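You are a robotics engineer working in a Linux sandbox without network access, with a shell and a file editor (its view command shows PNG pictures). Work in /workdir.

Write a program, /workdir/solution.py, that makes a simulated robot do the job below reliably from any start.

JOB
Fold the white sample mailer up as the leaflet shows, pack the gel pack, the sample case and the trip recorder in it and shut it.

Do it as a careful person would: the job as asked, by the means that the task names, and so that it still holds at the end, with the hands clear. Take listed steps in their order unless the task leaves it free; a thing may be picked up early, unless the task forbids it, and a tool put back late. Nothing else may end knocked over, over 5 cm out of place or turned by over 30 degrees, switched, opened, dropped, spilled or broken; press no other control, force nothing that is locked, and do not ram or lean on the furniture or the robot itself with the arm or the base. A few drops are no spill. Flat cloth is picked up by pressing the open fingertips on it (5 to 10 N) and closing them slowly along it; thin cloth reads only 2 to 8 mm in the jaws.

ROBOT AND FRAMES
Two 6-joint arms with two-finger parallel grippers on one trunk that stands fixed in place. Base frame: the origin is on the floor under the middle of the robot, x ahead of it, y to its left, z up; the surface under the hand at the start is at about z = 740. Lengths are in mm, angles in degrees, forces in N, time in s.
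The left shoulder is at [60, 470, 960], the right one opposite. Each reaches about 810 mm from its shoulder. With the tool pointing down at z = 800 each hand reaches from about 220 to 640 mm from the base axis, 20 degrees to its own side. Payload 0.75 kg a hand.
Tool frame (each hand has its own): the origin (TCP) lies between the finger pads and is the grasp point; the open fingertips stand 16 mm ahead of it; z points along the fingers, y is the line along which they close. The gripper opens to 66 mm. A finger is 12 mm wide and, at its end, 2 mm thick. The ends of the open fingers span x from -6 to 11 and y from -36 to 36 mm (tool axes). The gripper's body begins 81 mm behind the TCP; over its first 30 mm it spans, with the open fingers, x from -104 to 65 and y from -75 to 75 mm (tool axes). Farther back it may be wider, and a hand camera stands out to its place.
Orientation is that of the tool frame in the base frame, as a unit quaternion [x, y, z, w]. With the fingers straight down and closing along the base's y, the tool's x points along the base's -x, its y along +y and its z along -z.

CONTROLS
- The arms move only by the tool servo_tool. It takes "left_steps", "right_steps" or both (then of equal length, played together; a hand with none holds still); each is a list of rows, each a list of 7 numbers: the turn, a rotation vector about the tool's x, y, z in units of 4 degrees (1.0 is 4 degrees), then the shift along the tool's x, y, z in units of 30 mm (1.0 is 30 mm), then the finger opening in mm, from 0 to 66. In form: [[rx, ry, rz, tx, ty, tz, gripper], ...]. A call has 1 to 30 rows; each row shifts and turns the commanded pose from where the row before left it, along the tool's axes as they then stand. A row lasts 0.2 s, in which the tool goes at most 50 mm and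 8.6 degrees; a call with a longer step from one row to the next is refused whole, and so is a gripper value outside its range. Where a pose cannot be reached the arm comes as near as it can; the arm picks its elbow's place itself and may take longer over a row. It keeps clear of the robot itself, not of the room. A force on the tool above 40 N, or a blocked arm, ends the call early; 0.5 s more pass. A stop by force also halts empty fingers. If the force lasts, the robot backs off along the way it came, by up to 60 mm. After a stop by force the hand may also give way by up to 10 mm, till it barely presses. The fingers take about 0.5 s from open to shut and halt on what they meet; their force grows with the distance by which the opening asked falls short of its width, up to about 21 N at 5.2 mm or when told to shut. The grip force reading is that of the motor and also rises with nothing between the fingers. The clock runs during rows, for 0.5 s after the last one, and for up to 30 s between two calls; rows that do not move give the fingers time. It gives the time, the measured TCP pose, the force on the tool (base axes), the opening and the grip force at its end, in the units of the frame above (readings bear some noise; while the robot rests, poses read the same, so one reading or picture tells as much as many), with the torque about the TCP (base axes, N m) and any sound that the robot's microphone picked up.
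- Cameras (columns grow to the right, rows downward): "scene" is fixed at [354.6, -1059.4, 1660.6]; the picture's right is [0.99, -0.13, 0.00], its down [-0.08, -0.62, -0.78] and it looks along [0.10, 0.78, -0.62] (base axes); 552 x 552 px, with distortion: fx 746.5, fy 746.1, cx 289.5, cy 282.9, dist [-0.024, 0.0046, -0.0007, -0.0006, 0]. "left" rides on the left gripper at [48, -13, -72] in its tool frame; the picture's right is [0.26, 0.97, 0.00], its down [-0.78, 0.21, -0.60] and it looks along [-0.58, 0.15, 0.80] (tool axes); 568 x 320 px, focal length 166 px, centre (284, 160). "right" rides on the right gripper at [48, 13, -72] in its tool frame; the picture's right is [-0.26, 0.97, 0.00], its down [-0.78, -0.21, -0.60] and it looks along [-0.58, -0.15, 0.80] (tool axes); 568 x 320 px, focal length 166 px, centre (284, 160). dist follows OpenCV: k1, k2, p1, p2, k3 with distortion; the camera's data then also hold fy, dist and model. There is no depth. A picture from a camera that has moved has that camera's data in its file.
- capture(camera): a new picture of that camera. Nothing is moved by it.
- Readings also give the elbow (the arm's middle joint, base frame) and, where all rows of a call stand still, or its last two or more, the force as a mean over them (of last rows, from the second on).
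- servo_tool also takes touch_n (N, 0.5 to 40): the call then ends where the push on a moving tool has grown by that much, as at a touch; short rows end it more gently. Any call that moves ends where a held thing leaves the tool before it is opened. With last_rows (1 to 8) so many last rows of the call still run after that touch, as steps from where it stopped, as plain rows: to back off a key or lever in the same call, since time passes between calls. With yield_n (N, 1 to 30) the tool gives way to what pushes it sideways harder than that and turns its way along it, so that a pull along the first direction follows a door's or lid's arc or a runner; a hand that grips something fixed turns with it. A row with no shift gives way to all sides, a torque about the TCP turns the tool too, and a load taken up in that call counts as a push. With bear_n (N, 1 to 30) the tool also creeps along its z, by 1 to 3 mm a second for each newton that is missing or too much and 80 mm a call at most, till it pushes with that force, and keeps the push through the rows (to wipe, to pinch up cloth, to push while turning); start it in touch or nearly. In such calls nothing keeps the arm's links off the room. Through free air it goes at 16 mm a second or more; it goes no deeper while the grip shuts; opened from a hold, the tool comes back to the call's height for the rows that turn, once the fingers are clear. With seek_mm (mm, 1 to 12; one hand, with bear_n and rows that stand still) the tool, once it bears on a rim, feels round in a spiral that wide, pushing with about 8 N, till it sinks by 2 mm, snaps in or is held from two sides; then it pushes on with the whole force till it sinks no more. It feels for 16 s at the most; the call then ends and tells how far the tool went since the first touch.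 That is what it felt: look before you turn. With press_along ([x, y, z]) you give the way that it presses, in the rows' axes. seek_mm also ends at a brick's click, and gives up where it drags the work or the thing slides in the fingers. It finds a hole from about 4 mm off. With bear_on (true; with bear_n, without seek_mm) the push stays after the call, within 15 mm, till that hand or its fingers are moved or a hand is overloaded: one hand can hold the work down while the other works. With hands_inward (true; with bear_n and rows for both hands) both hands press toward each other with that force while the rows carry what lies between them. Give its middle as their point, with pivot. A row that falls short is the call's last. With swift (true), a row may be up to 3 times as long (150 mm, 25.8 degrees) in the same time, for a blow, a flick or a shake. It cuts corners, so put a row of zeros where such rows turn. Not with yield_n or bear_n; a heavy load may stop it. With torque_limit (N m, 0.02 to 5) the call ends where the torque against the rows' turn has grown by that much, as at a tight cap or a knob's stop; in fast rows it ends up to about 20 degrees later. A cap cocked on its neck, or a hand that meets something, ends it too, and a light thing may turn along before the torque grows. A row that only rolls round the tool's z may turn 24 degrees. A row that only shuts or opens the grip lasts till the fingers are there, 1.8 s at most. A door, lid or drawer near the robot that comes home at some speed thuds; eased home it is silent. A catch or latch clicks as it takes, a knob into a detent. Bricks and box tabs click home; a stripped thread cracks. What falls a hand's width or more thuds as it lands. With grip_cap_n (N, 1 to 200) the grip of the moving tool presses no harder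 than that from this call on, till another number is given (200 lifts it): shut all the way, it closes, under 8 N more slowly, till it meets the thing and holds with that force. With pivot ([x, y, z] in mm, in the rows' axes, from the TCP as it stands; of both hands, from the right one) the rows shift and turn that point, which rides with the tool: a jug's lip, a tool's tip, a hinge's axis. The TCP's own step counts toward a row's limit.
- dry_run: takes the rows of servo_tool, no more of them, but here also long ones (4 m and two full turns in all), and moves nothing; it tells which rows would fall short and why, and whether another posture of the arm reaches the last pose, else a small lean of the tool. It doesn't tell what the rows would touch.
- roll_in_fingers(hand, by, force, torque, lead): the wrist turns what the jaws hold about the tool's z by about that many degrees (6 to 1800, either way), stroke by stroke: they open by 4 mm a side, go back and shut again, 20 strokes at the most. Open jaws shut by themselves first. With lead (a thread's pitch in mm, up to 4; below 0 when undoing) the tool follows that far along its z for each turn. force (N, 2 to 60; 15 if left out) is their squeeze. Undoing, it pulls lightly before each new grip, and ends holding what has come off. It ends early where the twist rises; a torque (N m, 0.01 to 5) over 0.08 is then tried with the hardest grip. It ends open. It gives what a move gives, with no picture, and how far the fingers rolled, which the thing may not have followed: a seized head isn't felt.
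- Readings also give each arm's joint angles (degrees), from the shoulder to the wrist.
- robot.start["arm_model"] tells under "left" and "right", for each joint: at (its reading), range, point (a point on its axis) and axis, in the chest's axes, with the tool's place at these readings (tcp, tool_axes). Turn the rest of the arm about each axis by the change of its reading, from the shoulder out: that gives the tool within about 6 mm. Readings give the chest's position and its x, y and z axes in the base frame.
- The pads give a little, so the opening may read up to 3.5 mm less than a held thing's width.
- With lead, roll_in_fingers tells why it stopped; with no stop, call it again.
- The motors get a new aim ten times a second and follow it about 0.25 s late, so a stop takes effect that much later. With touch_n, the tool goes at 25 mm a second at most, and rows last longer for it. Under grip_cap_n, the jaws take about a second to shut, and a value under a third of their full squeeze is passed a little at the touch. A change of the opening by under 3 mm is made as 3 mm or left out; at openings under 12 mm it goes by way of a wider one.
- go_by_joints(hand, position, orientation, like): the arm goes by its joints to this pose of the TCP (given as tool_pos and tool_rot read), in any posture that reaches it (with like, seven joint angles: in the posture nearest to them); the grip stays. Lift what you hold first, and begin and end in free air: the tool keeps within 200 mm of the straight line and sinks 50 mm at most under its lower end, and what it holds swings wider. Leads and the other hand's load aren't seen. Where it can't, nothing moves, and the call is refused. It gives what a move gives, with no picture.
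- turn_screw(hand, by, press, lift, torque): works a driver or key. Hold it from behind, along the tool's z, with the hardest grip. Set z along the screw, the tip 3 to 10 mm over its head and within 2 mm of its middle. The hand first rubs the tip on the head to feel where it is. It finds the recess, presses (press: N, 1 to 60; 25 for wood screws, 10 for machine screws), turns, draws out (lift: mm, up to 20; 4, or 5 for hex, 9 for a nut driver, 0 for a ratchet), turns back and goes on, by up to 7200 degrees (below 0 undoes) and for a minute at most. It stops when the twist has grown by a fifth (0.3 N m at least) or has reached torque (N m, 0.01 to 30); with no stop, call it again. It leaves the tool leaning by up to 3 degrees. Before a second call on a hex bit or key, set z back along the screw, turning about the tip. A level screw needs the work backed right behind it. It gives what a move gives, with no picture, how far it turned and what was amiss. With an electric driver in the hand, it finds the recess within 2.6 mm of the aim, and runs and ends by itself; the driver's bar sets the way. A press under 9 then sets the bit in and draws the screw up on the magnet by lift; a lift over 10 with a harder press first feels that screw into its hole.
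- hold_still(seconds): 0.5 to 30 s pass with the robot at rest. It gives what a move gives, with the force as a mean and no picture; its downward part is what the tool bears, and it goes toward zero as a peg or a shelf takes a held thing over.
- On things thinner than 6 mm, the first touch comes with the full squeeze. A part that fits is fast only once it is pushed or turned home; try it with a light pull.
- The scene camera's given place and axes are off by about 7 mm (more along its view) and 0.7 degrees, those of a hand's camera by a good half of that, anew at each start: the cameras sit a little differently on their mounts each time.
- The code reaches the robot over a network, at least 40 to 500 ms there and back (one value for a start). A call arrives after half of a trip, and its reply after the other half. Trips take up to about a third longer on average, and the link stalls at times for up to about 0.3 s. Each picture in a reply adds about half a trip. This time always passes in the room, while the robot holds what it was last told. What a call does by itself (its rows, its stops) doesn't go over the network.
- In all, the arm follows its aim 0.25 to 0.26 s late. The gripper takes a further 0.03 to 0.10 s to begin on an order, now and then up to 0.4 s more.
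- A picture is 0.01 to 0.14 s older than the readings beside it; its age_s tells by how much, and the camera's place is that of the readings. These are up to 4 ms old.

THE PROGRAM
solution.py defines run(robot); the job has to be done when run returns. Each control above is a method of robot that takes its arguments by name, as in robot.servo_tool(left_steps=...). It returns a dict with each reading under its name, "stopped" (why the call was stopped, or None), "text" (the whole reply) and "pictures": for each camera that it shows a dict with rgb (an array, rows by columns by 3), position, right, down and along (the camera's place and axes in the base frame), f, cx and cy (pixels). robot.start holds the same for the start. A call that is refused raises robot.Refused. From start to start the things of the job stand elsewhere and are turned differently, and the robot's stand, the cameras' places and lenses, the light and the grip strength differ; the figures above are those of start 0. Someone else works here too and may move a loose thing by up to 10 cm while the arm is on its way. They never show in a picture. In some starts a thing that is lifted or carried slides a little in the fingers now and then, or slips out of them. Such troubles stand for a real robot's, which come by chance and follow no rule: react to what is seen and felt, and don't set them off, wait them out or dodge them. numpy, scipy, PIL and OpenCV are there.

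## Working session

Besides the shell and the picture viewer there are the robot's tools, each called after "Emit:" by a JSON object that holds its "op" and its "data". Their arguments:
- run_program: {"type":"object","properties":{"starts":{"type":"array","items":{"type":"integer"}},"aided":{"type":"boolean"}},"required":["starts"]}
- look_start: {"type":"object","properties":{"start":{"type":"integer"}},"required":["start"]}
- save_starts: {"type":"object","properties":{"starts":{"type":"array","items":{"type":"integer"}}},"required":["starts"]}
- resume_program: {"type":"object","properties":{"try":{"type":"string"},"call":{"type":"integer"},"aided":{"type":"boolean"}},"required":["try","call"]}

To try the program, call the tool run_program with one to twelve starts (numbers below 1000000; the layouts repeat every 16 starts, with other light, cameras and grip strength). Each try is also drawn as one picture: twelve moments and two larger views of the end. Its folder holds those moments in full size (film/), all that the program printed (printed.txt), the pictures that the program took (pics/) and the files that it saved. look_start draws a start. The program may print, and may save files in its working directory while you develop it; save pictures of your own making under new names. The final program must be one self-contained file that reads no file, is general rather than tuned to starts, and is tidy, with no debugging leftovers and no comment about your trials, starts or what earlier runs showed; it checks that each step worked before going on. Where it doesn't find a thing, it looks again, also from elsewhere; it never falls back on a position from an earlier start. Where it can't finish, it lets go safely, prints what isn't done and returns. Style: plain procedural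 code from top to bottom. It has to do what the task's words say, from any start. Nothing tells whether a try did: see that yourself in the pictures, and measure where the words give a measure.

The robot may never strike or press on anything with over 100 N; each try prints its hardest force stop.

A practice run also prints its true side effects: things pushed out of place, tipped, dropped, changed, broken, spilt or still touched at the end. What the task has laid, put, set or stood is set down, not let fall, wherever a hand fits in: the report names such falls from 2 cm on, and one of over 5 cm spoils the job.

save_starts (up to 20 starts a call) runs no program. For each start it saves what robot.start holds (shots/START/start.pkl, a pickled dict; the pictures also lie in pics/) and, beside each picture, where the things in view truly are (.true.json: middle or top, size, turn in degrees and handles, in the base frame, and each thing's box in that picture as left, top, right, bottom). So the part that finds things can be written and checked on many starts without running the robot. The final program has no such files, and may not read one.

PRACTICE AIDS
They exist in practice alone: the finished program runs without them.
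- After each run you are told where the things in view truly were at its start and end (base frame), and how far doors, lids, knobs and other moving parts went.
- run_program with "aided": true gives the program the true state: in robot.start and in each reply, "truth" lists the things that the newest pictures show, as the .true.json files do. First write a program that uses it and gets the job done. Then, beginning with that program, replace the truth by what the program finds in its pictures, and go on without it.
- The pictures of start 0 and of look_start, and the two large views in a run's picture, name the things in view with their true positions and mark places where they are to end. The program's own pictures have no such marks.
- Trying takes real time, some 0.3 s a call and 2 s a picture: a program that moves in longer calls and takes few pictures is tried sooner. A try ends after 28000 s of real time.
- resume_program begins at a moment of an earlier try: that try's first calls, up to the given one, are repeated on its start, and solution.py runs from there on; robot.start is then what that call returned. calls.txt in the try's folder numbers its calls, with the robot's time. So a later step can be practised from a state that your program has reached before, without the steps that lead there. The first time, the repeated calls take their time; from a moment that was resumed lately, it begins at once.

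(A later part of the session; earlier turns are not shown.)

View /workdir/v/m1.png

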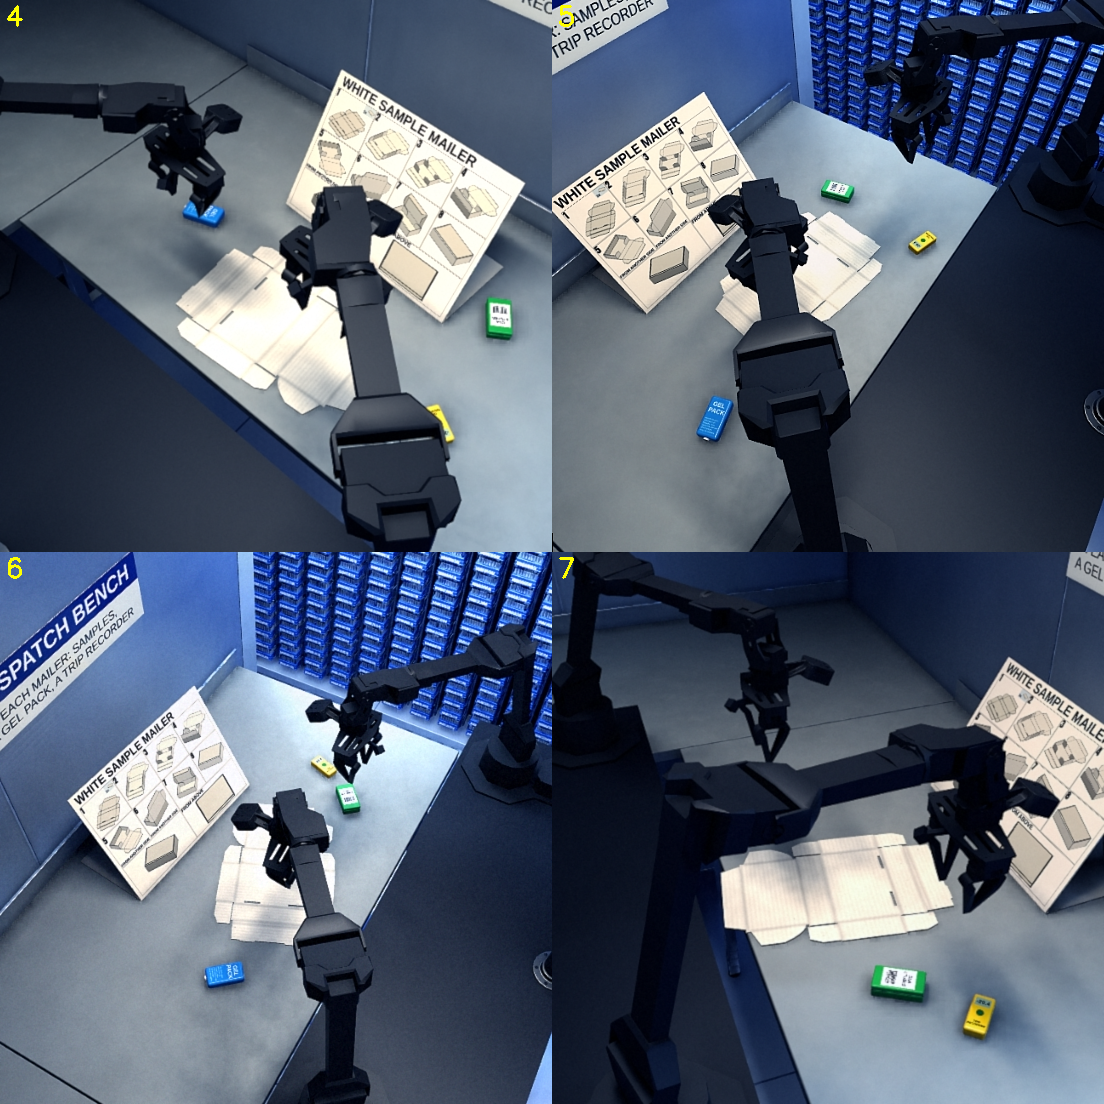

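View /workdir/v/m2.png

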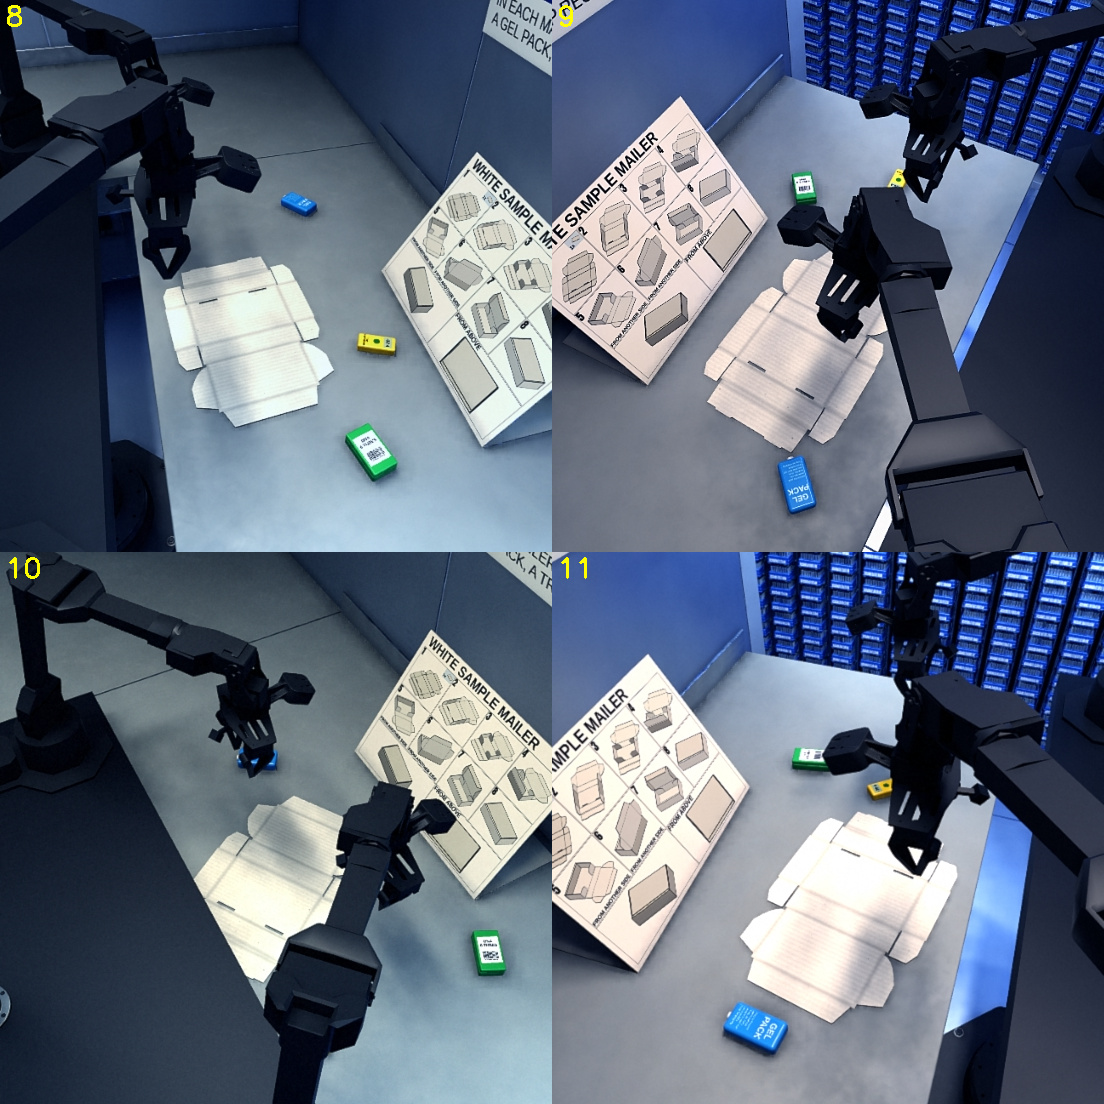

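View /workdir/v/m3.png

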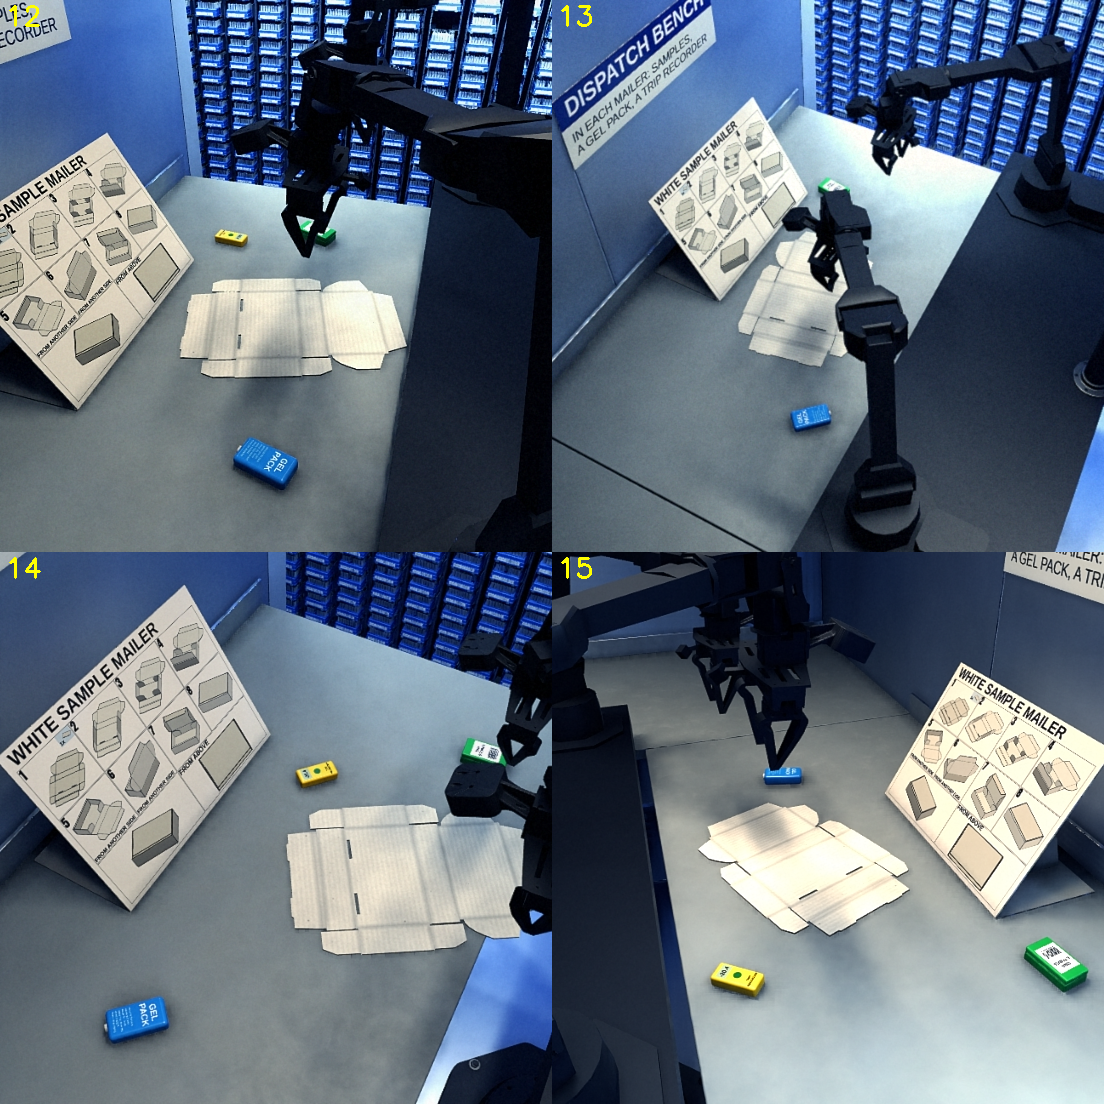

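```bash
cd /workdir; cat > dev/geom.py <<'E'
import pickle,cv2,numpy as np,json,collections
A=collections.defaultdict(lambda:collections.defaultdict(list))
for i in range(16):
    T={}
    for c in ['scene','left','right']:
        for t in json.load(open(f'shots/{i}/pics/000_{c}.true.json'))['things']:
            T[t['name']]=t
    m=T['white sample mailer']; c=np.array(m['centre']); 
    # yaw refined with pivots
    a=np.radians(m['yaw'])
    if 'white sample mailer inner wall' in T and 'white sample mailer lid flap' in T:
        d=np.array(T['white sample mailer lid flap']['pivot'])-np.array(T['white sample mailer inner wall']['pivot'])
        a=np.arctan2(d[1],d[0])-np.pi/2
    R=np.array([[np.cos(a),-np.sin(a),0],[np.sin(a),np.cos(a),0],[0,0,1]])
    for n,t in T.items():
        if 'mailer ' in n:
            for k in ['centre','pivot','top']:
                if k in t: A[n][k].append(R.T@(np.array(t[k])-c))
            if 'handles' in t: A[n]['handle'].append(R.T@(np.array(t['handles'][0])-c))
            if 'axis' in t: A[n]['axis'].append(R.T@np.array(t['axis'])); A[n]['so'].append(np.array(t['shut_open']))
np.set_printoptions(precision=1,suppress=True)
for n in sorted(A):
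    print(n[20:].ljust(16),{k:np.round(np.mean(v,0),1).tolist() for k,v in A[n].items()},len(list(A[n].values())[0]))
E
python3 dev/geom.py
python3 - <<'E'
import pickle,cv2
s=pickle.load(open('/workdir/shots/14/start.pkl','rb'))
im=s['pictures']['scene']['rgb'][:,:,::-1]
import numpy as np
src=np.float32([[0,205],[187,32],[272,180],[130,358]])
dst=np.float32([[0,0],[1100,0],[1100,850],[0,850]])
cv2.imwrite('/workdir/v/a.png',cv2.warpPerspective(im,cv2.getPerspectiveTransform(src,dst),(1100,850),flags=cv2.INTER_CUBIC))
E
```

```text
back wall        {'centre': [0.1, 78.3, 0.0], 'pivot': [0.1, 56.6, 0.0], 'axis': [1.0, 0.0, 0.0], 'so': [90.0, 0.0]} 16
front wall       {'centre': [0.1, -78.3, 0.0], 'pivot': [0.1, -56.7, 0.0], 'axis': [-1.0, 0.0, 0.0], 'so': [90.0, 0.0]} 13
inner wall       {'centre': [-0.0, -127.6, 0.0], 'pivot': [0.1, -106.6, 0.0], 'handle': [-0.0, -140.8, 0.0], 'axis': [-1.0, -0.0, 0.0], 'so': [90.0, 0.0]} 12
inside           {'top': [0.0, 1.6, 2.0]} 16
left back ear    {'centre': [-112.8, 77.6, 0.0], 'pivot': [-113.6, 53.1, 0.0], 'handle': [-104.2, 95.8, 0.0], 'axis': [1.0, 0.0, 0.0], 'so': [90.0, 0.0]} 11
left front ear   {'centre': [-113.0, -80.3, 0.0], 'pivot': [-113.8, -53.3, 0.0], 'handle': [-104.0, -101.4, 0.0], 'axis': [-1.0, -0.0, 0.0], 'so': [90.0, 0.0]} 12
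left lid wing    {'centre': [-102.4, 153.8, 0.0], 'pivot': [-87.0, 151.4, 0.0], 'handle': [-113.8, 163.6, 0.0], 'axis': [-0.0, 1.0, 0.0], 'so': [90.0, 0.0]} 10
left side        {'centre': [-113.1, 0.1, 0.0], 'pivot': [-91.5, -0.1, 0.0], 'axis': [0.0, 1.0, 0.0], 'so': [90.0, 0.0]} 12
lid              {'centre': [0.1, 151.2, 0.0], 'pivot': [0.1, 99.7, 0.0], 'axis': [1.0, 0.0, 0.0], 'so': [90.0, 0.0]} 13
lid flap         {'centre': [0.2, 219.8, 0.0], 'pivot': [0.0, 202.7, 0.0], 'handle': [0.0, 229.6, 0.0], 'axis': [1.0, 0.0, 0.0], 'so': [90.0, 0.0]} 15
right back ear   {'centre': [113.0, 77.5, 0.0], 'pivot': [113.8, 53.3, 0.0], 'handle': [108.9, 95.7, 0.0], 'axis': [1.0, 0.0, 0.0], 'so': [90.0, 0.0]} 13
right front ear  {'centre': [113.0, -80.4, 0.0], 'pivot': [113.8, -53.3, 0.0], 'handle': [108.9, -101.5, 0.0], 'axis': [-1.0, -0.0, 0.0], 'so': [90.0, 0.0]} 13
right lid wing   {'centre': [102.6, 153.7, 0.0], 'pivot': [87.0, 151.4, 0.0], 'handle': [114.2, 163.5, 0.0], 'axis': [0.0, -1.0, 0.0], 'so': [90.0, 0.0]} 12
right side       {'centre': [113.2, 0.1, 0.0], 'pivot': [91.4, -0.0, 0.0], 'axis': [0.0, -1.0, 0.0], 'so': [90.0, 0.0]} 12
wall top         {'centre': [-0.1, -103.3, 0.0], 'pivot': [0.1, -99.6, 0.0], 'axis': [-1.0, -0.0, 0.0], 'so': [90.0, 0.0]} 13
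```

View /workdir/v/a.png

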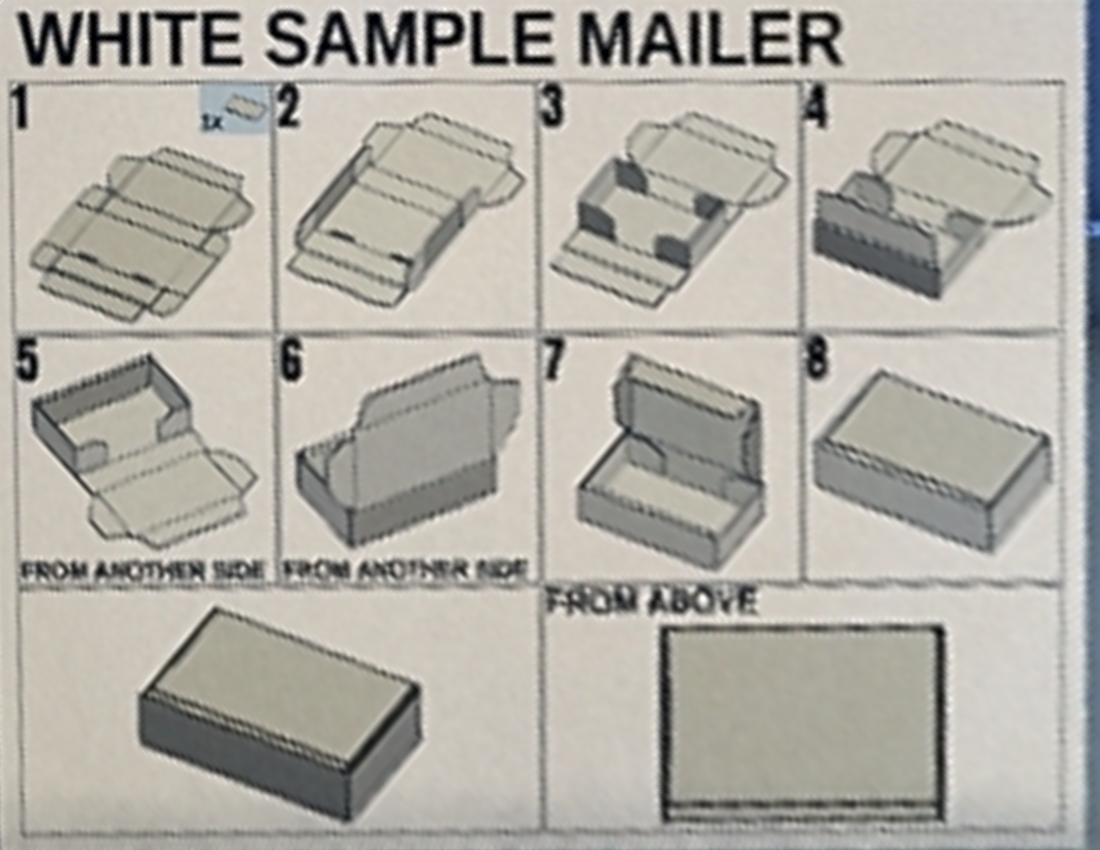

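```bash
cd /workdir; pip list 2>/dev/null | head -50; which gcc g++ cc; cat > solution.py <<'E'
import numpy as np, pickle
from scipy.spatial.transform import Rotation as Rot
def run(robot):
    s=robot.start
    print(s.keys())
    z=[0,0,0,0,0,0,66]
    for i in range(3):
        r=robot.servo_tool(left_steps=[z]*2); print(r['text']); print(r['pictures'].keys())
    for i in range(3):
        r=robot.servo_tool(left_steps=[[0,0,0,0,0,1,66]]); print(r['time_s'],r['left_tool_pos'],r['left_tool_rot'],r['left_wrist_force'])
    for i in range(6):
        r=robot.servo_tool(left_steps=[[0,0,0,0,0,1/30,66]]); print(r['time_s'],r['left_tool_pos'],r['left_tool_rot'],r['left_wrist_force'])
    for i in range(6):
        r=robot.servo_tool(left_steps=[[0,0,0,0,1/30,0,66]]); print(r['time_s'],r['left_tool_pos'],r['left_tool_rot'],r['left_wrist_force'])
    for i in range(3):
        r=robot.servo_tool(left_steps=[z]*2); print(r['time_s'],r['left_tool_pos'],r['left_tool_rot'],r['left_wrist_force'])
    r=robot.hold_still(seconds=1); print(r['text'])
    r=robot.capture(camera='left'); print(r['text'], r.keys())
    r=robot.dry_run(left_steps=[[0,0,0,-10,0,0,66]]); print(r)
    r=robot.go_by_joints(hand='right',position=[400,-150,900],orientation=[0,1,0,0]); print(r['text'])
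    r=robot.capture(camera='right')
    r=robot.capture(camera='scene')
    print(r.get('truth'))
E
```

```text
which: no gcc in (/usr/local/sbin:/usr/local/bin:/usr/sbin:/usr/bin:/sbin:/bin)
which: no g++ in (/usr/local/sbin:/usr/local/bin:/usr/sbin:/usr/bin:/sbin:/bin)
which: no cc in (/usr/local/sbin:/usr/local/bin:/usr/sbin:/usr/bin:/sbin:/bin)
```

Emit:
{"op": "run_program", "data": {"starts": [1], "aided": true}}

```text
start 1: the program ran to its end; ended at 23 s after 27 calls; force stops 0; side effects: none; picture: runs/003_start1/film.png
truly, at the start (base frame, mm): white sample mailer middle [312.0, -12.0, 741.0], turned -83.0 degrees; gel pack middle [385.0, 304.0, 751.0], turned 100.0 degrees; white sample mailer inside top [313.0, -11.0, 743.0], turned -83.0 degrees; sample case middle [434.0, -217.0, 752.0], turned 81.0 degrees; trip recorder middle [324.0, -229.0, 749.0], turned -121.0 degrees; white sample mailer right side middle [326.0, -124.0, 741.0], turned to 0.0 degrees (shut 90.0, open 0.0); white sample mailer right front ear middle [246.0, -134.0, 741.0], turned to -0.0 degrees (shut 90.0, open 0.0); white sample mailer right back ear middle [403.0, -114.0, 741.0], turned to 0.0 degrees (shut 90.0, open 0.0); white sample mailer front wall middle [234.0, -21.0, 741.0], turned to -0.0 degrees (shut 90.0, open 0.0); white sample mailer left side middle [298.0, 101.0, 741.0], turned to 0.0 degrees (shut 90.0, open 0.0); white sample mailer back wall middle [389.0, -2.0, 741.0], turned to -0.0 degrees (shut 90.0, open 0.0); white sample mailer right lid wing middle [477.0, -94.0, 741.0], turned to 0.0 degrees (shut 90.0, open 0.0); white sample mailer left front ear middle [218.0, 91.0, 741.0], turned to -0.0 degrees (shut 90.0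, open 0.0); white sample mailer wall top middle [209.0, -24.0, 741.0], turned to -0.0 degrees (shut 90.0, open 0.0); white sample mailer inner wall middle [185.0, -27.0, 741.0], turned to -0.0 degrees (shut 90.0, open 0.0); white sample mailer left back ear middle [375.0, 110.0, 741.0], turned to 0.0 degrees (shut 90.0, open 0.0)
truly, at the end (base frame, mm): white sample mailer middle [312.0, -12.0, 741.0], turned -83.0 degrees; gel pack middle [385.0, 304.0, 751.0], turned 100.0 degrees; white sample mailer inside top [313.0, -11.0, 743.0], turned -83.0 degrees; sample case middle [434.0, -217.0, 752.0], turned 81.0 degrees; trip recorder middle [324.0, -229.0, 749.0], turned -121.0 degrees; white sample mailer right back ear middle [403.0, -114.0, 741.0], turned to 0.0 degrees (shut 90.0, open 0.0); white sample mailer right side middle [326.0, -124.0, 741.0], turned to 0.0 degrees (shut 90.0, open 0.0); white sample mailer right lid wing middle [477.0, -94.0, 741.0], turned to 0.0 degrees (shut 90.0, open 0.0); white sample mailer back wall middle [389.0, -2.0, 741.0], turned to -0.0 degrees (shut 90.0, open 0.0); white sample mailer left side middle [298.0, 101.0, 741.0], turned to 0.0 degrees (shut 90.0, open 0.0); white sample mailer right front ear middle [246.0, -134.0, 741.0], turned to -0.0 degrees (shut 90.0, open 0.0); white sample mailer left front ear middle [218.0, 91.0, 741.0], turned to -0.0 degrees (shut 90.0, open 0.0); white sample mailer lid middle [462.0, 7.0, 741.0], turned to -0.0 degrees (shut 90.0, open 0.0); white sample mailer left back ear middle [375.0, 110.0, 741.0], turned to 0.0 degrees (shut 90.0, open 0.0); white sample mailer front wall middle [234.0, -21.0, 741.0], turned to -0.0 degrees (shut 90.0, open 0.0); white sample mailer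 wall top middle [209.0, -24.0, 741.0], turned to -0.0 degrees (shut 90.0, open 0.0)
truly, parts that move: white sample mailer right side turns from 90 (shut) to 0 (open) degrees: 0 at the start, 0 to 0 on the way, 0 at the end; white sample mailer right front ear turns from 90 (shut) to 0 (open) degrees: -0 at the start, -0 to -0 on the way, -0 at the end; white sample mailer right back ear turns from 90 (shut) to 0 (open) degrees: 0 at the start, 0 to 0 on the way, 0 at the end; white sample mailer front wall turns from 90 (shut) to 0 (open) degrees: -0 at the start, -0 to -0 on the way, -0 at the end; white sample mailer left side turns from 90 (shut) to 0 (open) degrees: 0 at the start, 0 to 0 on the way, 0 at the end; white sample mailer back wall turns from 90 (shut) to 0 (open) degrees: -0 at the start, -0 to -0 on the way, -0 at the end; white sample mailer right lid wing turns from 90 (shut) to 0 (open) degrees: 0 at the start, 0 to 0 on the way, 0 at the end; white sample mailer left front ear turns from 90 (shut) to 0 (open) degrees: -0 at the start, -0 to -0 on the way, -0 at the end
': 0, 'foot_top_z': [740.0, 764.0]}, {'name': 'trip recorder', 'centre': [324.0, -229.0, 749.0], 'size': [32.0, 68.0, 18.0], 'yaw': -121.0, 'tilt': 0, 'foot_top_z': [740.0, 758.0]}, {'name': 'white sample mailer right back ear', 'centre': [403.0, -114.0, 741.0], 'handles': [[420.0, -108.0, 741.0]], 'moves': 'turns', 'axis': [0.12, -0.99, 0.0], 'pivot': [378.0, -118.0, 741.0], 'now': 0.0, 'shut_open': [90.0, 0.0]}, {'name': 'white sample mailer right side', 'centre': [326.0, -124.0, 741.0], 'moves': 'turns', 'axis': [-0.99, -0.12, 0.0], 'pivot': [323.0, -102.0, 741.0], 'now': 0.0, 'shut_open': [90.0, 0.0]}, {'name': 'white sample mailer right lid wing', 'centre': [477.0, -94.0,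 741.0], 'handles': [[488.0, -105.0, 741.0]], 'moves': 'turns', 'axis': [-0.99, -0.12, 0.0], 'pivot': [473.0, -79.0, 741.0], 'now': 0.0, 'shut_open': [90.0, 0.0]}, {'name': 'white sample mailer back wall', 'centre': [389.0, -2.0, 741.0], 'moves': 'turns', 'axis': [0.12, -0.99, 0.0], 'pivot': [368.0, -5.0, 741.0], 'now': -0.0, 'shut_open': [90.0, 0.0]}, {'name': 'white sample mailer left side', 'centre': [298.0, 101.0, 741.0], 'moves': 'turns', 'axis': [0.99, 0.12, 0.0], 'pivot': [300.0, 79.0, 741.0], 'now': 0.0, 'shut_open': [90.0, 0.0]}, {'name': 'white sample mailer right front ear', 'centre': [246.0, -134.0, 741.0], 'handles': [[225.0, -132.0, 741.0]], 'moves': 'turns', 'axis': [-0.12, 0.99, 0.0], 'pivot': [273.0, -131.0, 741.0], 'now': -0.0, 'shut_open': [90.0, 0.0]}, {'name': 'white sample mailer left front ear', 'centre': [218.0, 91.0, 741.0], 'handles': [[198.0, 79.0, 741.0]], 'moves': 'turns', 'axis': [-0.12, 0.99, 0.0], 'pivot': [245.0, 95.0, 741.0], 'now': -0.0, 'shut_open': [90.0, 0.0]}, {'name': 'white sample mailer lid', 'centre': [462.0, 7.0, 741.0], 'moves': 'turns', 'axis': [0.12, -0.99, 0.0], 'pivot': [411.0, 1.0, 741.0], 'now': -0.0, 'shut_open': [90.0, 0.0]}, {'name': 'white sample mailer left back ear', 'centre': [375.0, 110.0, 741.0], 'handles': [[394.0, 104.0, 741.0]], 'moves': 'turns', 'axis': [0.12, -0.99, 0.0], 'pivot': [350.0, 108.0, 741.0], 'now': 0.0, 'shut_open': [90.0, 0.0]}, {'name': 'white sample mailer front wall', 'centre': [234.0, -21.0, 741.0], 'moves': 'turns', 'axis': [-0.12, 0.99, 0.0], 'pivot': [255.0, -19.0, 741.0], 'now': -0.0, 'shut_open': [90.0, 0.0]}, {'name': 'white sample mailer wall top', 'centre': [209.0, -24.0, 741.0], 'moves': 'turns', 'axis': [-0.12, 0.99, 0.0], 'pivot': [213.0, -24.0, 741.0], 'now': -0.0, 'shut_open':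 [90.0, 0.0]}]
```

```bash
cd /workdir; ls -R runs/003_start1 | head -60; cut -c1-400 runs/003_start1/printed.txt | grep -v "^\[{" | head -150; cat runs/003_start1/calls.txt | head -40; python3 -c "
import pkgutil; print(sorted(m.name for m in pkgutil.iter_modules() if 'site-packages' in str(m.module_finder)))"; python3 --version
```

```text
runs/003_start1:
calls.txt
film
film.png
pics
printed.txt
solution.py

runs/003_start1/film:
00_0s.png
01_6s.png
02_6s.png
03_11s.png
04_11s.png
05_16s.png
06_16s.png
07_21s.png
08_21s.png
09_22s.png
10_22s.png
11_23s.png

runs/003_start1/pics:
000_left.json
000_left.png
000_right.json
000_right.png
000_scene.json
000_scene.png
026_left.json
026_left.png
030_right.json
030_right.png
031_scene.json
031_scene.png
dict_keys(['stopped', 'text', 'time_s', 'left_tool_pos', 'left_tool_rot', 'left_wrist_force', 'left_torque', 'left_finger_gap', 'left_grip_force', 'left_joint angles', 'left_elbow', 'right_tool_pos', 'right_tool_rot', 'right_wrist_force', 'right_torque', 'right_finger_gap', 'right_grip_force', 'right_joint angles', 'right_elbow', 'chest position', 'chest axes', 'truth', 'pictures', 'arm_model'])
time_s: 1.0
left_tool_pos: [276.2, 87.3, 1052.9]
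left_tool_rot: [0.002, 1.0, 0.009, -0.003]
left_wrist_force: [-0.2, 1.0, -0.3]
left_mean force: [-0.28, 0.69, -0.6]
left_torque: [-0.18, 0.0, -0.03]
left_finger_gap: 66.0
left_grip_force: 0.0
left_joint angles: [60.6, 16.9, 0.0, 68.7, -0.2, 95.5, 60.4]
left_elbow: [131.0, 344.3, 1230.0]
right_tool_pos: [319.6, -149.4, 1013.5]
right_tool_rot: [-0.003, 1.0, -0.006, -0.005]
right_wrist_force: [-0.7, -0.9, 0.0]
right_mean force: [-0.15, -0.68, -0.17]
right_torque: [0.01, 0.11, 0.0]
right_finger_gap: 66.0
right_grip_force: 0.1
right_joint angles: [51.0, 11.3, 0.0, 84.3, 0.1, 85.3, 50.7]
right_elbow: [133.9, -378.8, 1242.8]
left joints allow a turn about the tool's z of: [230.0, -110.0]
chest position: [0.1, 0.0, 960.0]
chest axes: [[1.0, 0.0, 0.0], [0.0, 1.0, 0.0], [0.0, 0.0, 1.0]]
dict_keys([])
time_s: 2.0
left_tool_pos: [276.2, 87.3, 1052.9]
left_tool_rot: [0.002, 1.0, 0.009, -0.003]
left_wrist_force: [0.8, 0.0, -0.5]
left_mean force: [-0.2, 0.24, -0.45]
left_torque: [-0.21, 0.0, 0.0]
left_finger_gap: 66.0
left_grip_force: 0.0
left_joint angles: [60.6, 16.9, 0.0, 68.7, -0.2, 95.5, 60.4]
left_elbow: [131.0, 344.3, 1230.0]
right_tool_pos: [319.6, -149.4, 1013.5]
right_tool_rot: [-0.003, 1.0, -0.006, -0.005]
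right_wrist_force: [-0.3, 0.2, -1.1]
right_mean force: [0.08, -0.3, 0.08]
right_torque: [0.01, 0.07, -0.01]
right_finger_gap: 66.0
right_grip_force: 0.2
right_joint angles: [51.0, 11.3, 0.0, 84.3, 0.1, 85.3, 50.7]
right_elbow: [133.9, -378.8, 1242.8]
left joints allow a turn about the tool's z of: [230.0, -110.0]
chest position: [0.1, 0.0, 960.0]
chest axes: [[1.0, 0.0, 0.0], [0.0, 1.0, 0.0], [0.0, 0.0, 1.0]]
dict_keys([])
time_s: 3.2
left_tool_pos: [276.2, 87.3, 1052.9]
left_tool_rot: [0.002, 1.0, 0.009, -0.003]
left_wrist_force: [0.5, 0.2, -1.0]
left_mean force: [-0.08, 0.66, -0.45]
left_torque: [-0.14, 0.0, -0.01]
left_finger_gap: 66.0
left_grip_force: 0.0
left_joint angles: [60.6, 16.9, 0.0, 68.7, -0.2, 95.5, 60.4]
left_elbow: [131.0, 344.3, 1230.0]
right_tool_pos: [319.6, -149.4, 1013.5]
right_tool_rot: [-0.003, 1.0, -0.006, -0.005]
right_wrist_force: [-1.1, 0.5, 0.3]
right_mean force: [0.18, -0.34, 0.38]
right_torque: [0.0, 0.06, -0.01]
right_finger_gap: 66.0
right_grip_force: 0.0
right_joint angles: [51.0, 11.3, 0.0, 84.3, 0.1, 85.3, 50.7]
right_elbow: [133.9, -378.8, 1242.8]
left joints allow a turn about the tool's z of: [230.0, -110.0]
chest position: [0.1, 0.0, 960.0]
chest axes: [[1.0, 0.0, 0.0], [0.0, 1.0, 0.0], [0.0, 0.0, 1.0]]
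dict_keys([])
4.1 [276.4, 86.7, 1025.5] [0.002, 1.0, 0.009, -0.003] [3.9, -7.3, 4.1]
4.9 [275.8, 87.6, 997.1] [0.001, 1.0, 0.006, -0.002] [3.3, -4.2, 3.3]
5.8 [275.7, 87.7, 970.2] [0.001, 1.0, 0.003, 0.0] [1.0, -1.3, 3.9]
6.6 [275.6, 87.2, 968.2] [0.001, 1.0, 0.003, 0.0] [-0.1, -1.9, 4.2]
7.5 [275.7, 87.4, 967.5] [0.001, 1.0, 0.003, -0.001] [0.4, 0.1, 3.7]
8.3 [276.1, 87.2, 966.7] [0.001, 1.0, 0.003, 0.0] [0.2, -1.7, 4.1]
9.2 [275.7, 87.5, 965.6] [0.001, 1.0, 0.004, -0.001] [0.5, -2.4, 4.9]
10.0 [275.5, 87.7, 964.0] [0.001, 1.0, 0.004, -0.001] [1.3, -2.3, 3.8]
10.9 [275.8, 87.6, 963.0] [0.001, 1.0, 0.004, 0.0] [-0.4, -1.1, 4.3]
11.7 [275.3, 88.1, 962.0] [0.001, 1.0, 0.004, -0.001] [1.7, -3.3, 4.4]
12.5 [275.0, 88.8, 961.0] [0.001, 1.0, 0.005, -0.002] [1.9, -4.2, 3.7]
13.3 [274.6, 89.7, 959.1] [0.001, 1.0, 0.007, -0.003] [2.1, -5.4, 3.0]
14.2 [275.1, 90.8, 958.6] [0.001, 1.0, 0.008, -0.004] [3.2, -7.6, 2.9]
15.0 [274.4, 92.2, 956.6] [0.002, 1.0, 0.009, -0.004] [4.9, -8.1, 2.7]
15.9 [275.0, 93.0, 956.1] [0.001, 1.0, 0.01, -0.004] [4.4, -10.2, 2.5]
16.9 [274.9, 93.5, 955.6] [0.001, 1.0, 0.011, -0.005] [5.1, -10.1, 1.3]
18.0 [274.8, 93.7, 955.5] [0.001, 1.0, 0.011, -0.005] [4.3, -9.0, 1.5]
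19.0 [274.8, 93.8, 955.5] [0.001, 1.0, 0.011, -0.005] [4.7, -7.8, 2.0]
time_s: 20.7
left_tool_pos: [274.7, 93.9, 955.4]
left_tool_rot: [0.001, 1.0, 0.011, -0.005]
left_wrist_force: [3.5, -9.0, 1.5]
left_mean force: [4.42, -7.84, 1.14]
left_torque: [0.15, 0.01, 0.01]
left_finger_gap: 66.0
left_grip_force: 0.1
left_joint angles: [60.3, 17.5, 0.0, 86.5, -0.1, 77.3, 60.2]
left_elbow: [132.9, 341.9, 1228.2]
right_tool_pos: [319.6, -149.2, 1013.5]
right_tool_rot: [-0.003, 1.0, -0.006, -0.004]
right_wrist_force: [-0.4, -0.6, 0.3]
right_mean force: [-0.05, -0.18, 0.28]
right_torque: [0.0, 0.07, 0.07]
right_finger_gap: 66.0
right_grip_force: 0.0
right_joint angles: [51.0, 11.3, 0.0, 84.3, 0.0, 85.3, 50.7]
right_elbow: [134.1, -379.1, 1241.9]
chest position: [0.1, 0.0, 960.0]
chest axes: [[1.0, 0.0, 0.0], [0.0, 1.0, 0.0], [0.0, 0.0, 1.0]]
taken dict_keys(['stopped', 'text', 'taken', 'truth', 'pictures'])
{'stopped': None, 'text': 'left hand would fall short: row 1 (row 1: the arm is stretched; short by 89.0 mm and 0.0 degrees; no clear posture reaches the last pose from here)', 'left hand would fall short': 'row 1 (row 1: the arm is stretched; short by 89.0 mm and 0.0 degrees; no clear posture reaches the last pose from here)', 'truth': [{'name': 'white sample mailer', 'centre': [312.0, -12.0, 741
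time_s: 22.1
left_tool_pos: [274.9, 93.9, 955.5]
left_tool_rot: [0.001, 1.0, 0.011, -0.005]
left_wrist_force: [3.6, -7.1, 1.4]
left_torque: [0.17, 0.01, 0.03]
left_finger_gap: 66.0
left_grip_force: 0.0
left_joint angles: [60.3, 17.5, 0.0, 86.6, -0.1, 77.3, 60.2]
left_elbow: [132.9, 341.9, 1228.2]
right_tool_pos: [399.1, -152.8, 896.7]
right_tool_rot: [0.003, 1.0, -0.005, -0.005]
right_wrist_force: [-0.1, -0.7, 2.8]
right_torque: [-0.18, 0.08, 0.01]
right_finger_gap: 66.0
right_grip_force: 0.0
right_joint angles: [43.1, 26.3, 0.0, 84.4, 0.1, 70.1, 43.3]
right_elbow: [196.1, -342.9, 1202.9]
chest position: [0.1, 0.0, 960.0]
chest axes: [[1.0, 0.0, 0.0], [0.0, 1.0, 0.0], [0.0, 0.0, 1.0]]
1 1.0 s servo_tool
2 2.0 s servo_tool
3 3.2 s servo_tool
4 4.1 s servo_tool
5 4.9 s servo_tool
6 5.8 s servo_tool
7 6.6 s servo_tool
8 7.5 s servo_tool
9 8.3 s servo_tool
10 9.2 s servo_tool
11 10.0 s servo_tool
12 10.9 s servo_tool
13 11.7 s servo_tool
14 12.5 s servo_tool
15 13.3 s servo_tool
16 14.2 s servo_tool
17 15.0 s servo_tool
18 15.9 s servo_tool
19 16.9 s servo_tool
20 18.0 s servo_tool
21 19.0 s servo_tool
22 20.7 s hold_still
23 20.8 s capture
24 21.0 s dry_run
25 22.1 s go_by_joints
26 22.3 s capture
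27 22.5 s capture
['OpenGL', 'PIL', 'absl', 'etils', 'fsspec', 'glfw', 'importlib_resources', 'mujoco', 'numpy', 'scipy', 'typing_extensions', 'zipp']
Python 3.13.15
```

View /workdir/runs/003_start1/film.png

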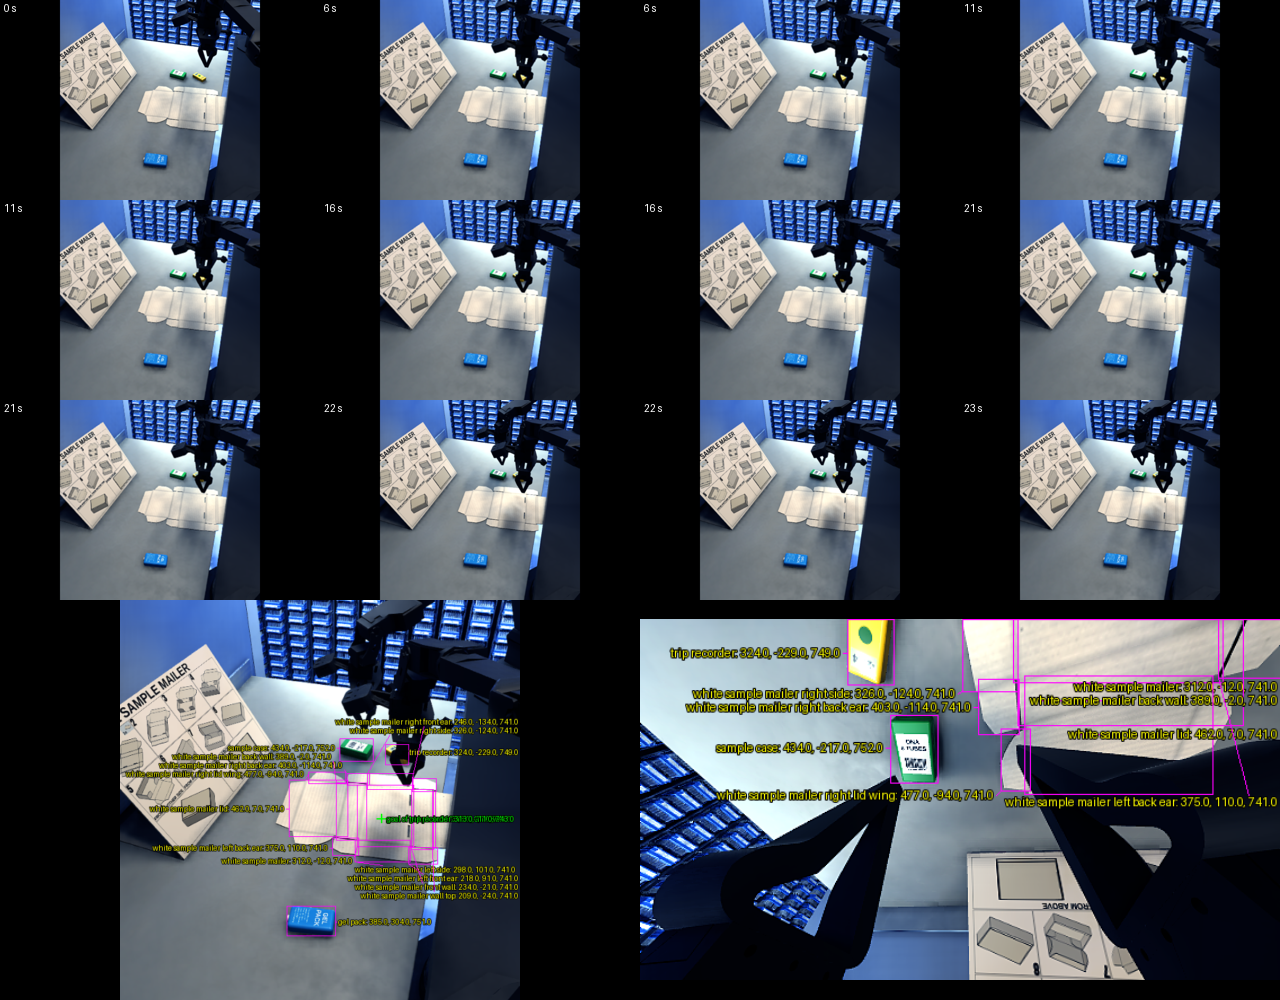

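```bash
cd /workdir; cat > dev/rect.py <<'E'
import pickle,cv2,numpy as np,json
def proj(p,P):
    d=P-np.array(p['position']); x=d@np.array(p['right']); y=d@np.array(p['down']); z=d@np.array(p['along'])
    x=x/z;y=y/z
    if 'dist' in p:
        k1,k2,p1,p2,k3=p['dist']; r2=x*x+y*y; k=1+k1*r2+k2*r2*r2+k3*r2**3
        x,y=x*k+2*p1*x*y+p2*(r2+2*x*x), y*k+p1*(r2+2*y*y)+2*p2*x*y
    return np.stack([p['f']*x+p['cx'],p.get('fy',p['f'])*y+p['cy']],-1)
S=2.5
X,Y=np.meshgrid(np.arange(-160,160,1/S),np.arange(260,-170,-1/S))
ims=[]
for i in [14,1,2,3,8,12,15,11,7]:
    s=pickle.load(open(f'shots/{i}/start.pkl','rb')); p=s['pictures']['scene']
    m=[t for t in json.load(open(f'shots/{i}/pics/000_scene.true.json'))['things'] if t['name']=='white sample mailer'][0]
    a=np.radians(m['yaw']);c=m['centre']
    P=np.stack([c[0]+np.cos(a)*X-np.sin(a)*Y,c[1]+np.sin(a)*X+np.cos(a)*Y,0*X+742.6],-1)
    uv=proj(p,P).astype(np.float32)
    im=cv2.remap(p['rgb'][:,:,::-1],uv[...,0],uv[...,1],cv2.INTER_CUBIC)
    ims.append(im)
cv2.imwrite('v/a.png',np.hstack(ims[:2]))
E
python3 dev/rect.py; python3 -c "import mujoco; print(mujoco.__version__)"
```

```text
3.10.0
```

View /workdir/v/a.png

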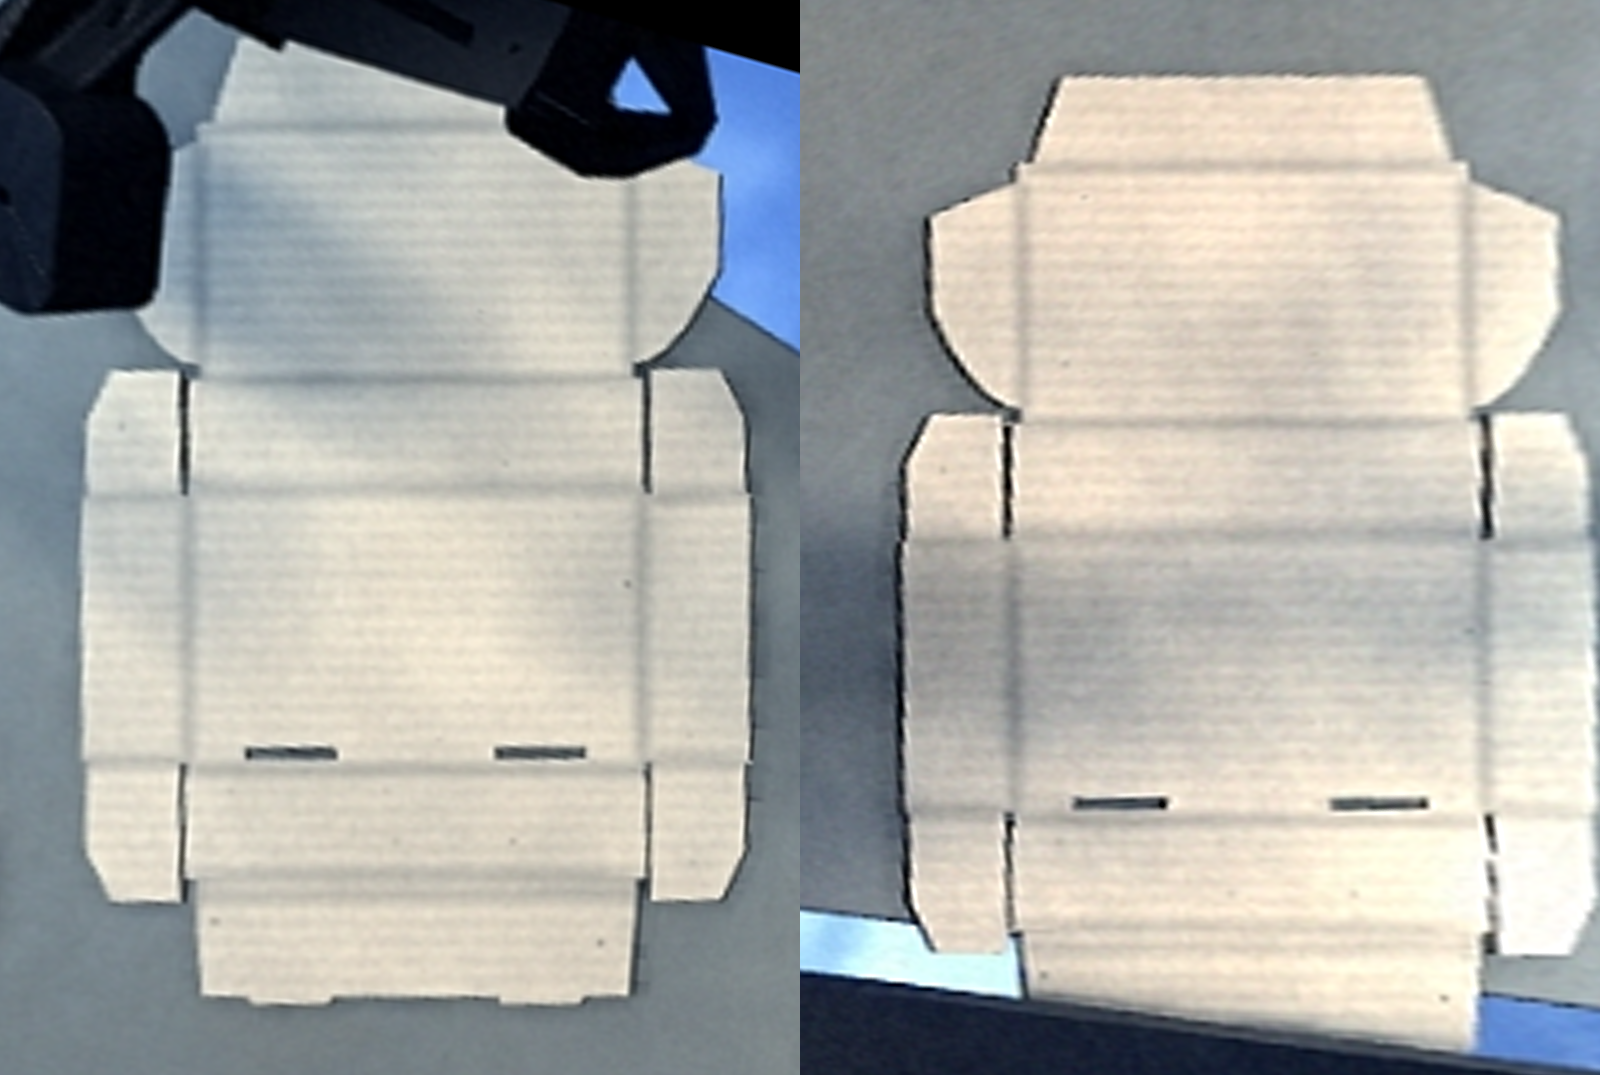

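```bash
cd /workdir; cat > dev/lib0.py <<'E'
import numpy as np, pickle, cv2, json
from scipy.spatial.transform import Rotation as Rot
np.set_printoptions(precision=1,suppress=True,linewidth=200)
def pose(R,p):
    T=np.eye(4); T[:3,:3]=R; T[:3,3]=p; return T
def unit(v):
    v=np.array(v,float); return v/np.linalg.norm(v)
def frame(z,y):
    z=unit(z); y=np.array(y,float); y=unit(y-z*(y@z)); return np.column_stack([np.cross(y,z),y,z])
def rot(axis,deg): return Rot.from_rotvec(unit(axis)*np.radians(deg)).as_matrix()
S={}
def read(r,h): return pose(Rot.from_quat(r[h+'_tool_rot']).as_matrix(),r[h+'_tool_pos'])
def init(robot):
    S['robot']=robot; S['r']=robot.start; S['n']=0; S['log']=[]
    for h in ('left','right'):
        S[h]=read(robot.start,h); S[h+'g']=float(np.clip(robot.start[h+'_finger_gap'],0,66))
        if S[h+'g']<3: S[h+'g']=0
def between(A,B,t):
    w=Rot.from_matrix(A[:3,:3].T@B[:3,:3]).as_rotvec()
    return pose(A[:3,:3]@Rot.from_rotvec(w*t).as_matrix(),A[:3,3]+(B[:3,3]-A[:3,3])*t)
def gapof(A,B):
    return np.linalg.norm(A[:3,3]-B[:3,3]),np.degrees(Rot.from_matrix(A[:3,:3].T@B[:3,:3]).magnitude())
def row(A,B,g):
    D=np.linalg.inv(A)@B
    return [float(x) for x in list(np.degrees(Rot.from_matrix(D[:3,:3]).as_rotvec())/4)+list(D[:3,3]/30)+[g]]
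def play(paths,grips=None,**kw):
    grips=grips or {}
    n=len(next(iter(paths.values())))
    for h in grips: S[h+'g']=grips[h]
    for i in range(0,n,30):
        a={}
        for h,P in paths.items():
            rows=[]
            for T in P[i:i+30]:
                rows.append(row(S[h],T,S[h+'g'])); S[h]=T
            a[h+'_steps']=rows
        r=S['robot'].servo_tool(**a,**kw); S['r']=r; S['n']+=1
        if r['stopped']:
            print('STOP',r['stopped'])
            for h in paths: S[h]=read(r,h)
            break
    return r
def move(goals,grips=None,step=25,turn=6,**kw):
    n=1
    for h,T in goals.items():
        d,a=gapof(S[h],T); n=max(n,int(np.ceil(d/step)),int(np.ceil(a/turn)))
    return play({h:[between(S[h],T,(i+1)/n) for i in range(n)] for h,T in goals.items()},grips,**kw)
def grip(h,g): return play({h:[S[h]]*3},{h:g})
def shifted(T,d): return pose(T[:3,:3],T[:3,3]+np.array(d,float))
def snap(c,tag=''):
    r=S['robot'].capture(camera=c); S['n']+=1
    S['log'].append(dict(cam=c,tag=tag,pic=r['pictures'][c],truth=r.get('truth'),r={k:v for k,v in S['r'].items() if k not in('pictures','truth')},n=S['n']))
    pickle.dump(S['log'],open('log.pkl','wb'))
    return r
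def angles(r=None):
    r=r or S['r']
    return {t['name'][20:]:t['now'] for t in r.get('truth',[]) if 'now' in t and abs(t['now'])>0.5}
def box(r=None):
    r=r or S['r']
    for t in r.get('truth',[]):
        if t['name']=='white sample mailer': return t['centre'],t['yaw'],t['tilt']
def show(h,tag=''):
    r=S['r']; print(S['n'],tag,h,'cmd',S[h][:3,3],'at',np.array(r[h+'_tool_pos']),'F',np.array(r[h+'_wrist_force']),box(),angles())
E
cat > dev/e.py <<'E'
def run(robot):
    init(robot)
    p=robot.start['pictures']['scene']
    print(p['position'],p['along'])
    # left hand in front of the scene camera, tool z across the view
    c=np.array(p['position']); al=np.array(p['along'])
    pos=c+al*420+np.array([40,0,-20])
    z=np.array(p['right'])*-1
    R=frame(z,np.cross(z,al))
    print(pos,R)
    r=robot.go_by_joints(hand='left',position=[float(x) for x in pos],orientation=[float(x) for x in Rot.from_matrix(R).as_quat()]); S['r']=r; S['left']=pose(R,pos)
    print(r['text'])
    q6=r['left_joint angles'][6]
    d=-1 if q6>0 else 1
    for g in (66,0):
        grip('left',g)
        for k in range(5):
            snap('scene'); print(S['r']['left_joint angles'])
            if k<4: move({'left':pose(S['left'][:3,:3]@rot([0,0,1],45*d*-1),pos)})
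        d=-d
        snap('left')
E
cat dev/lib0.py dev/e.py > solution.py
```

```text
(no output)
```

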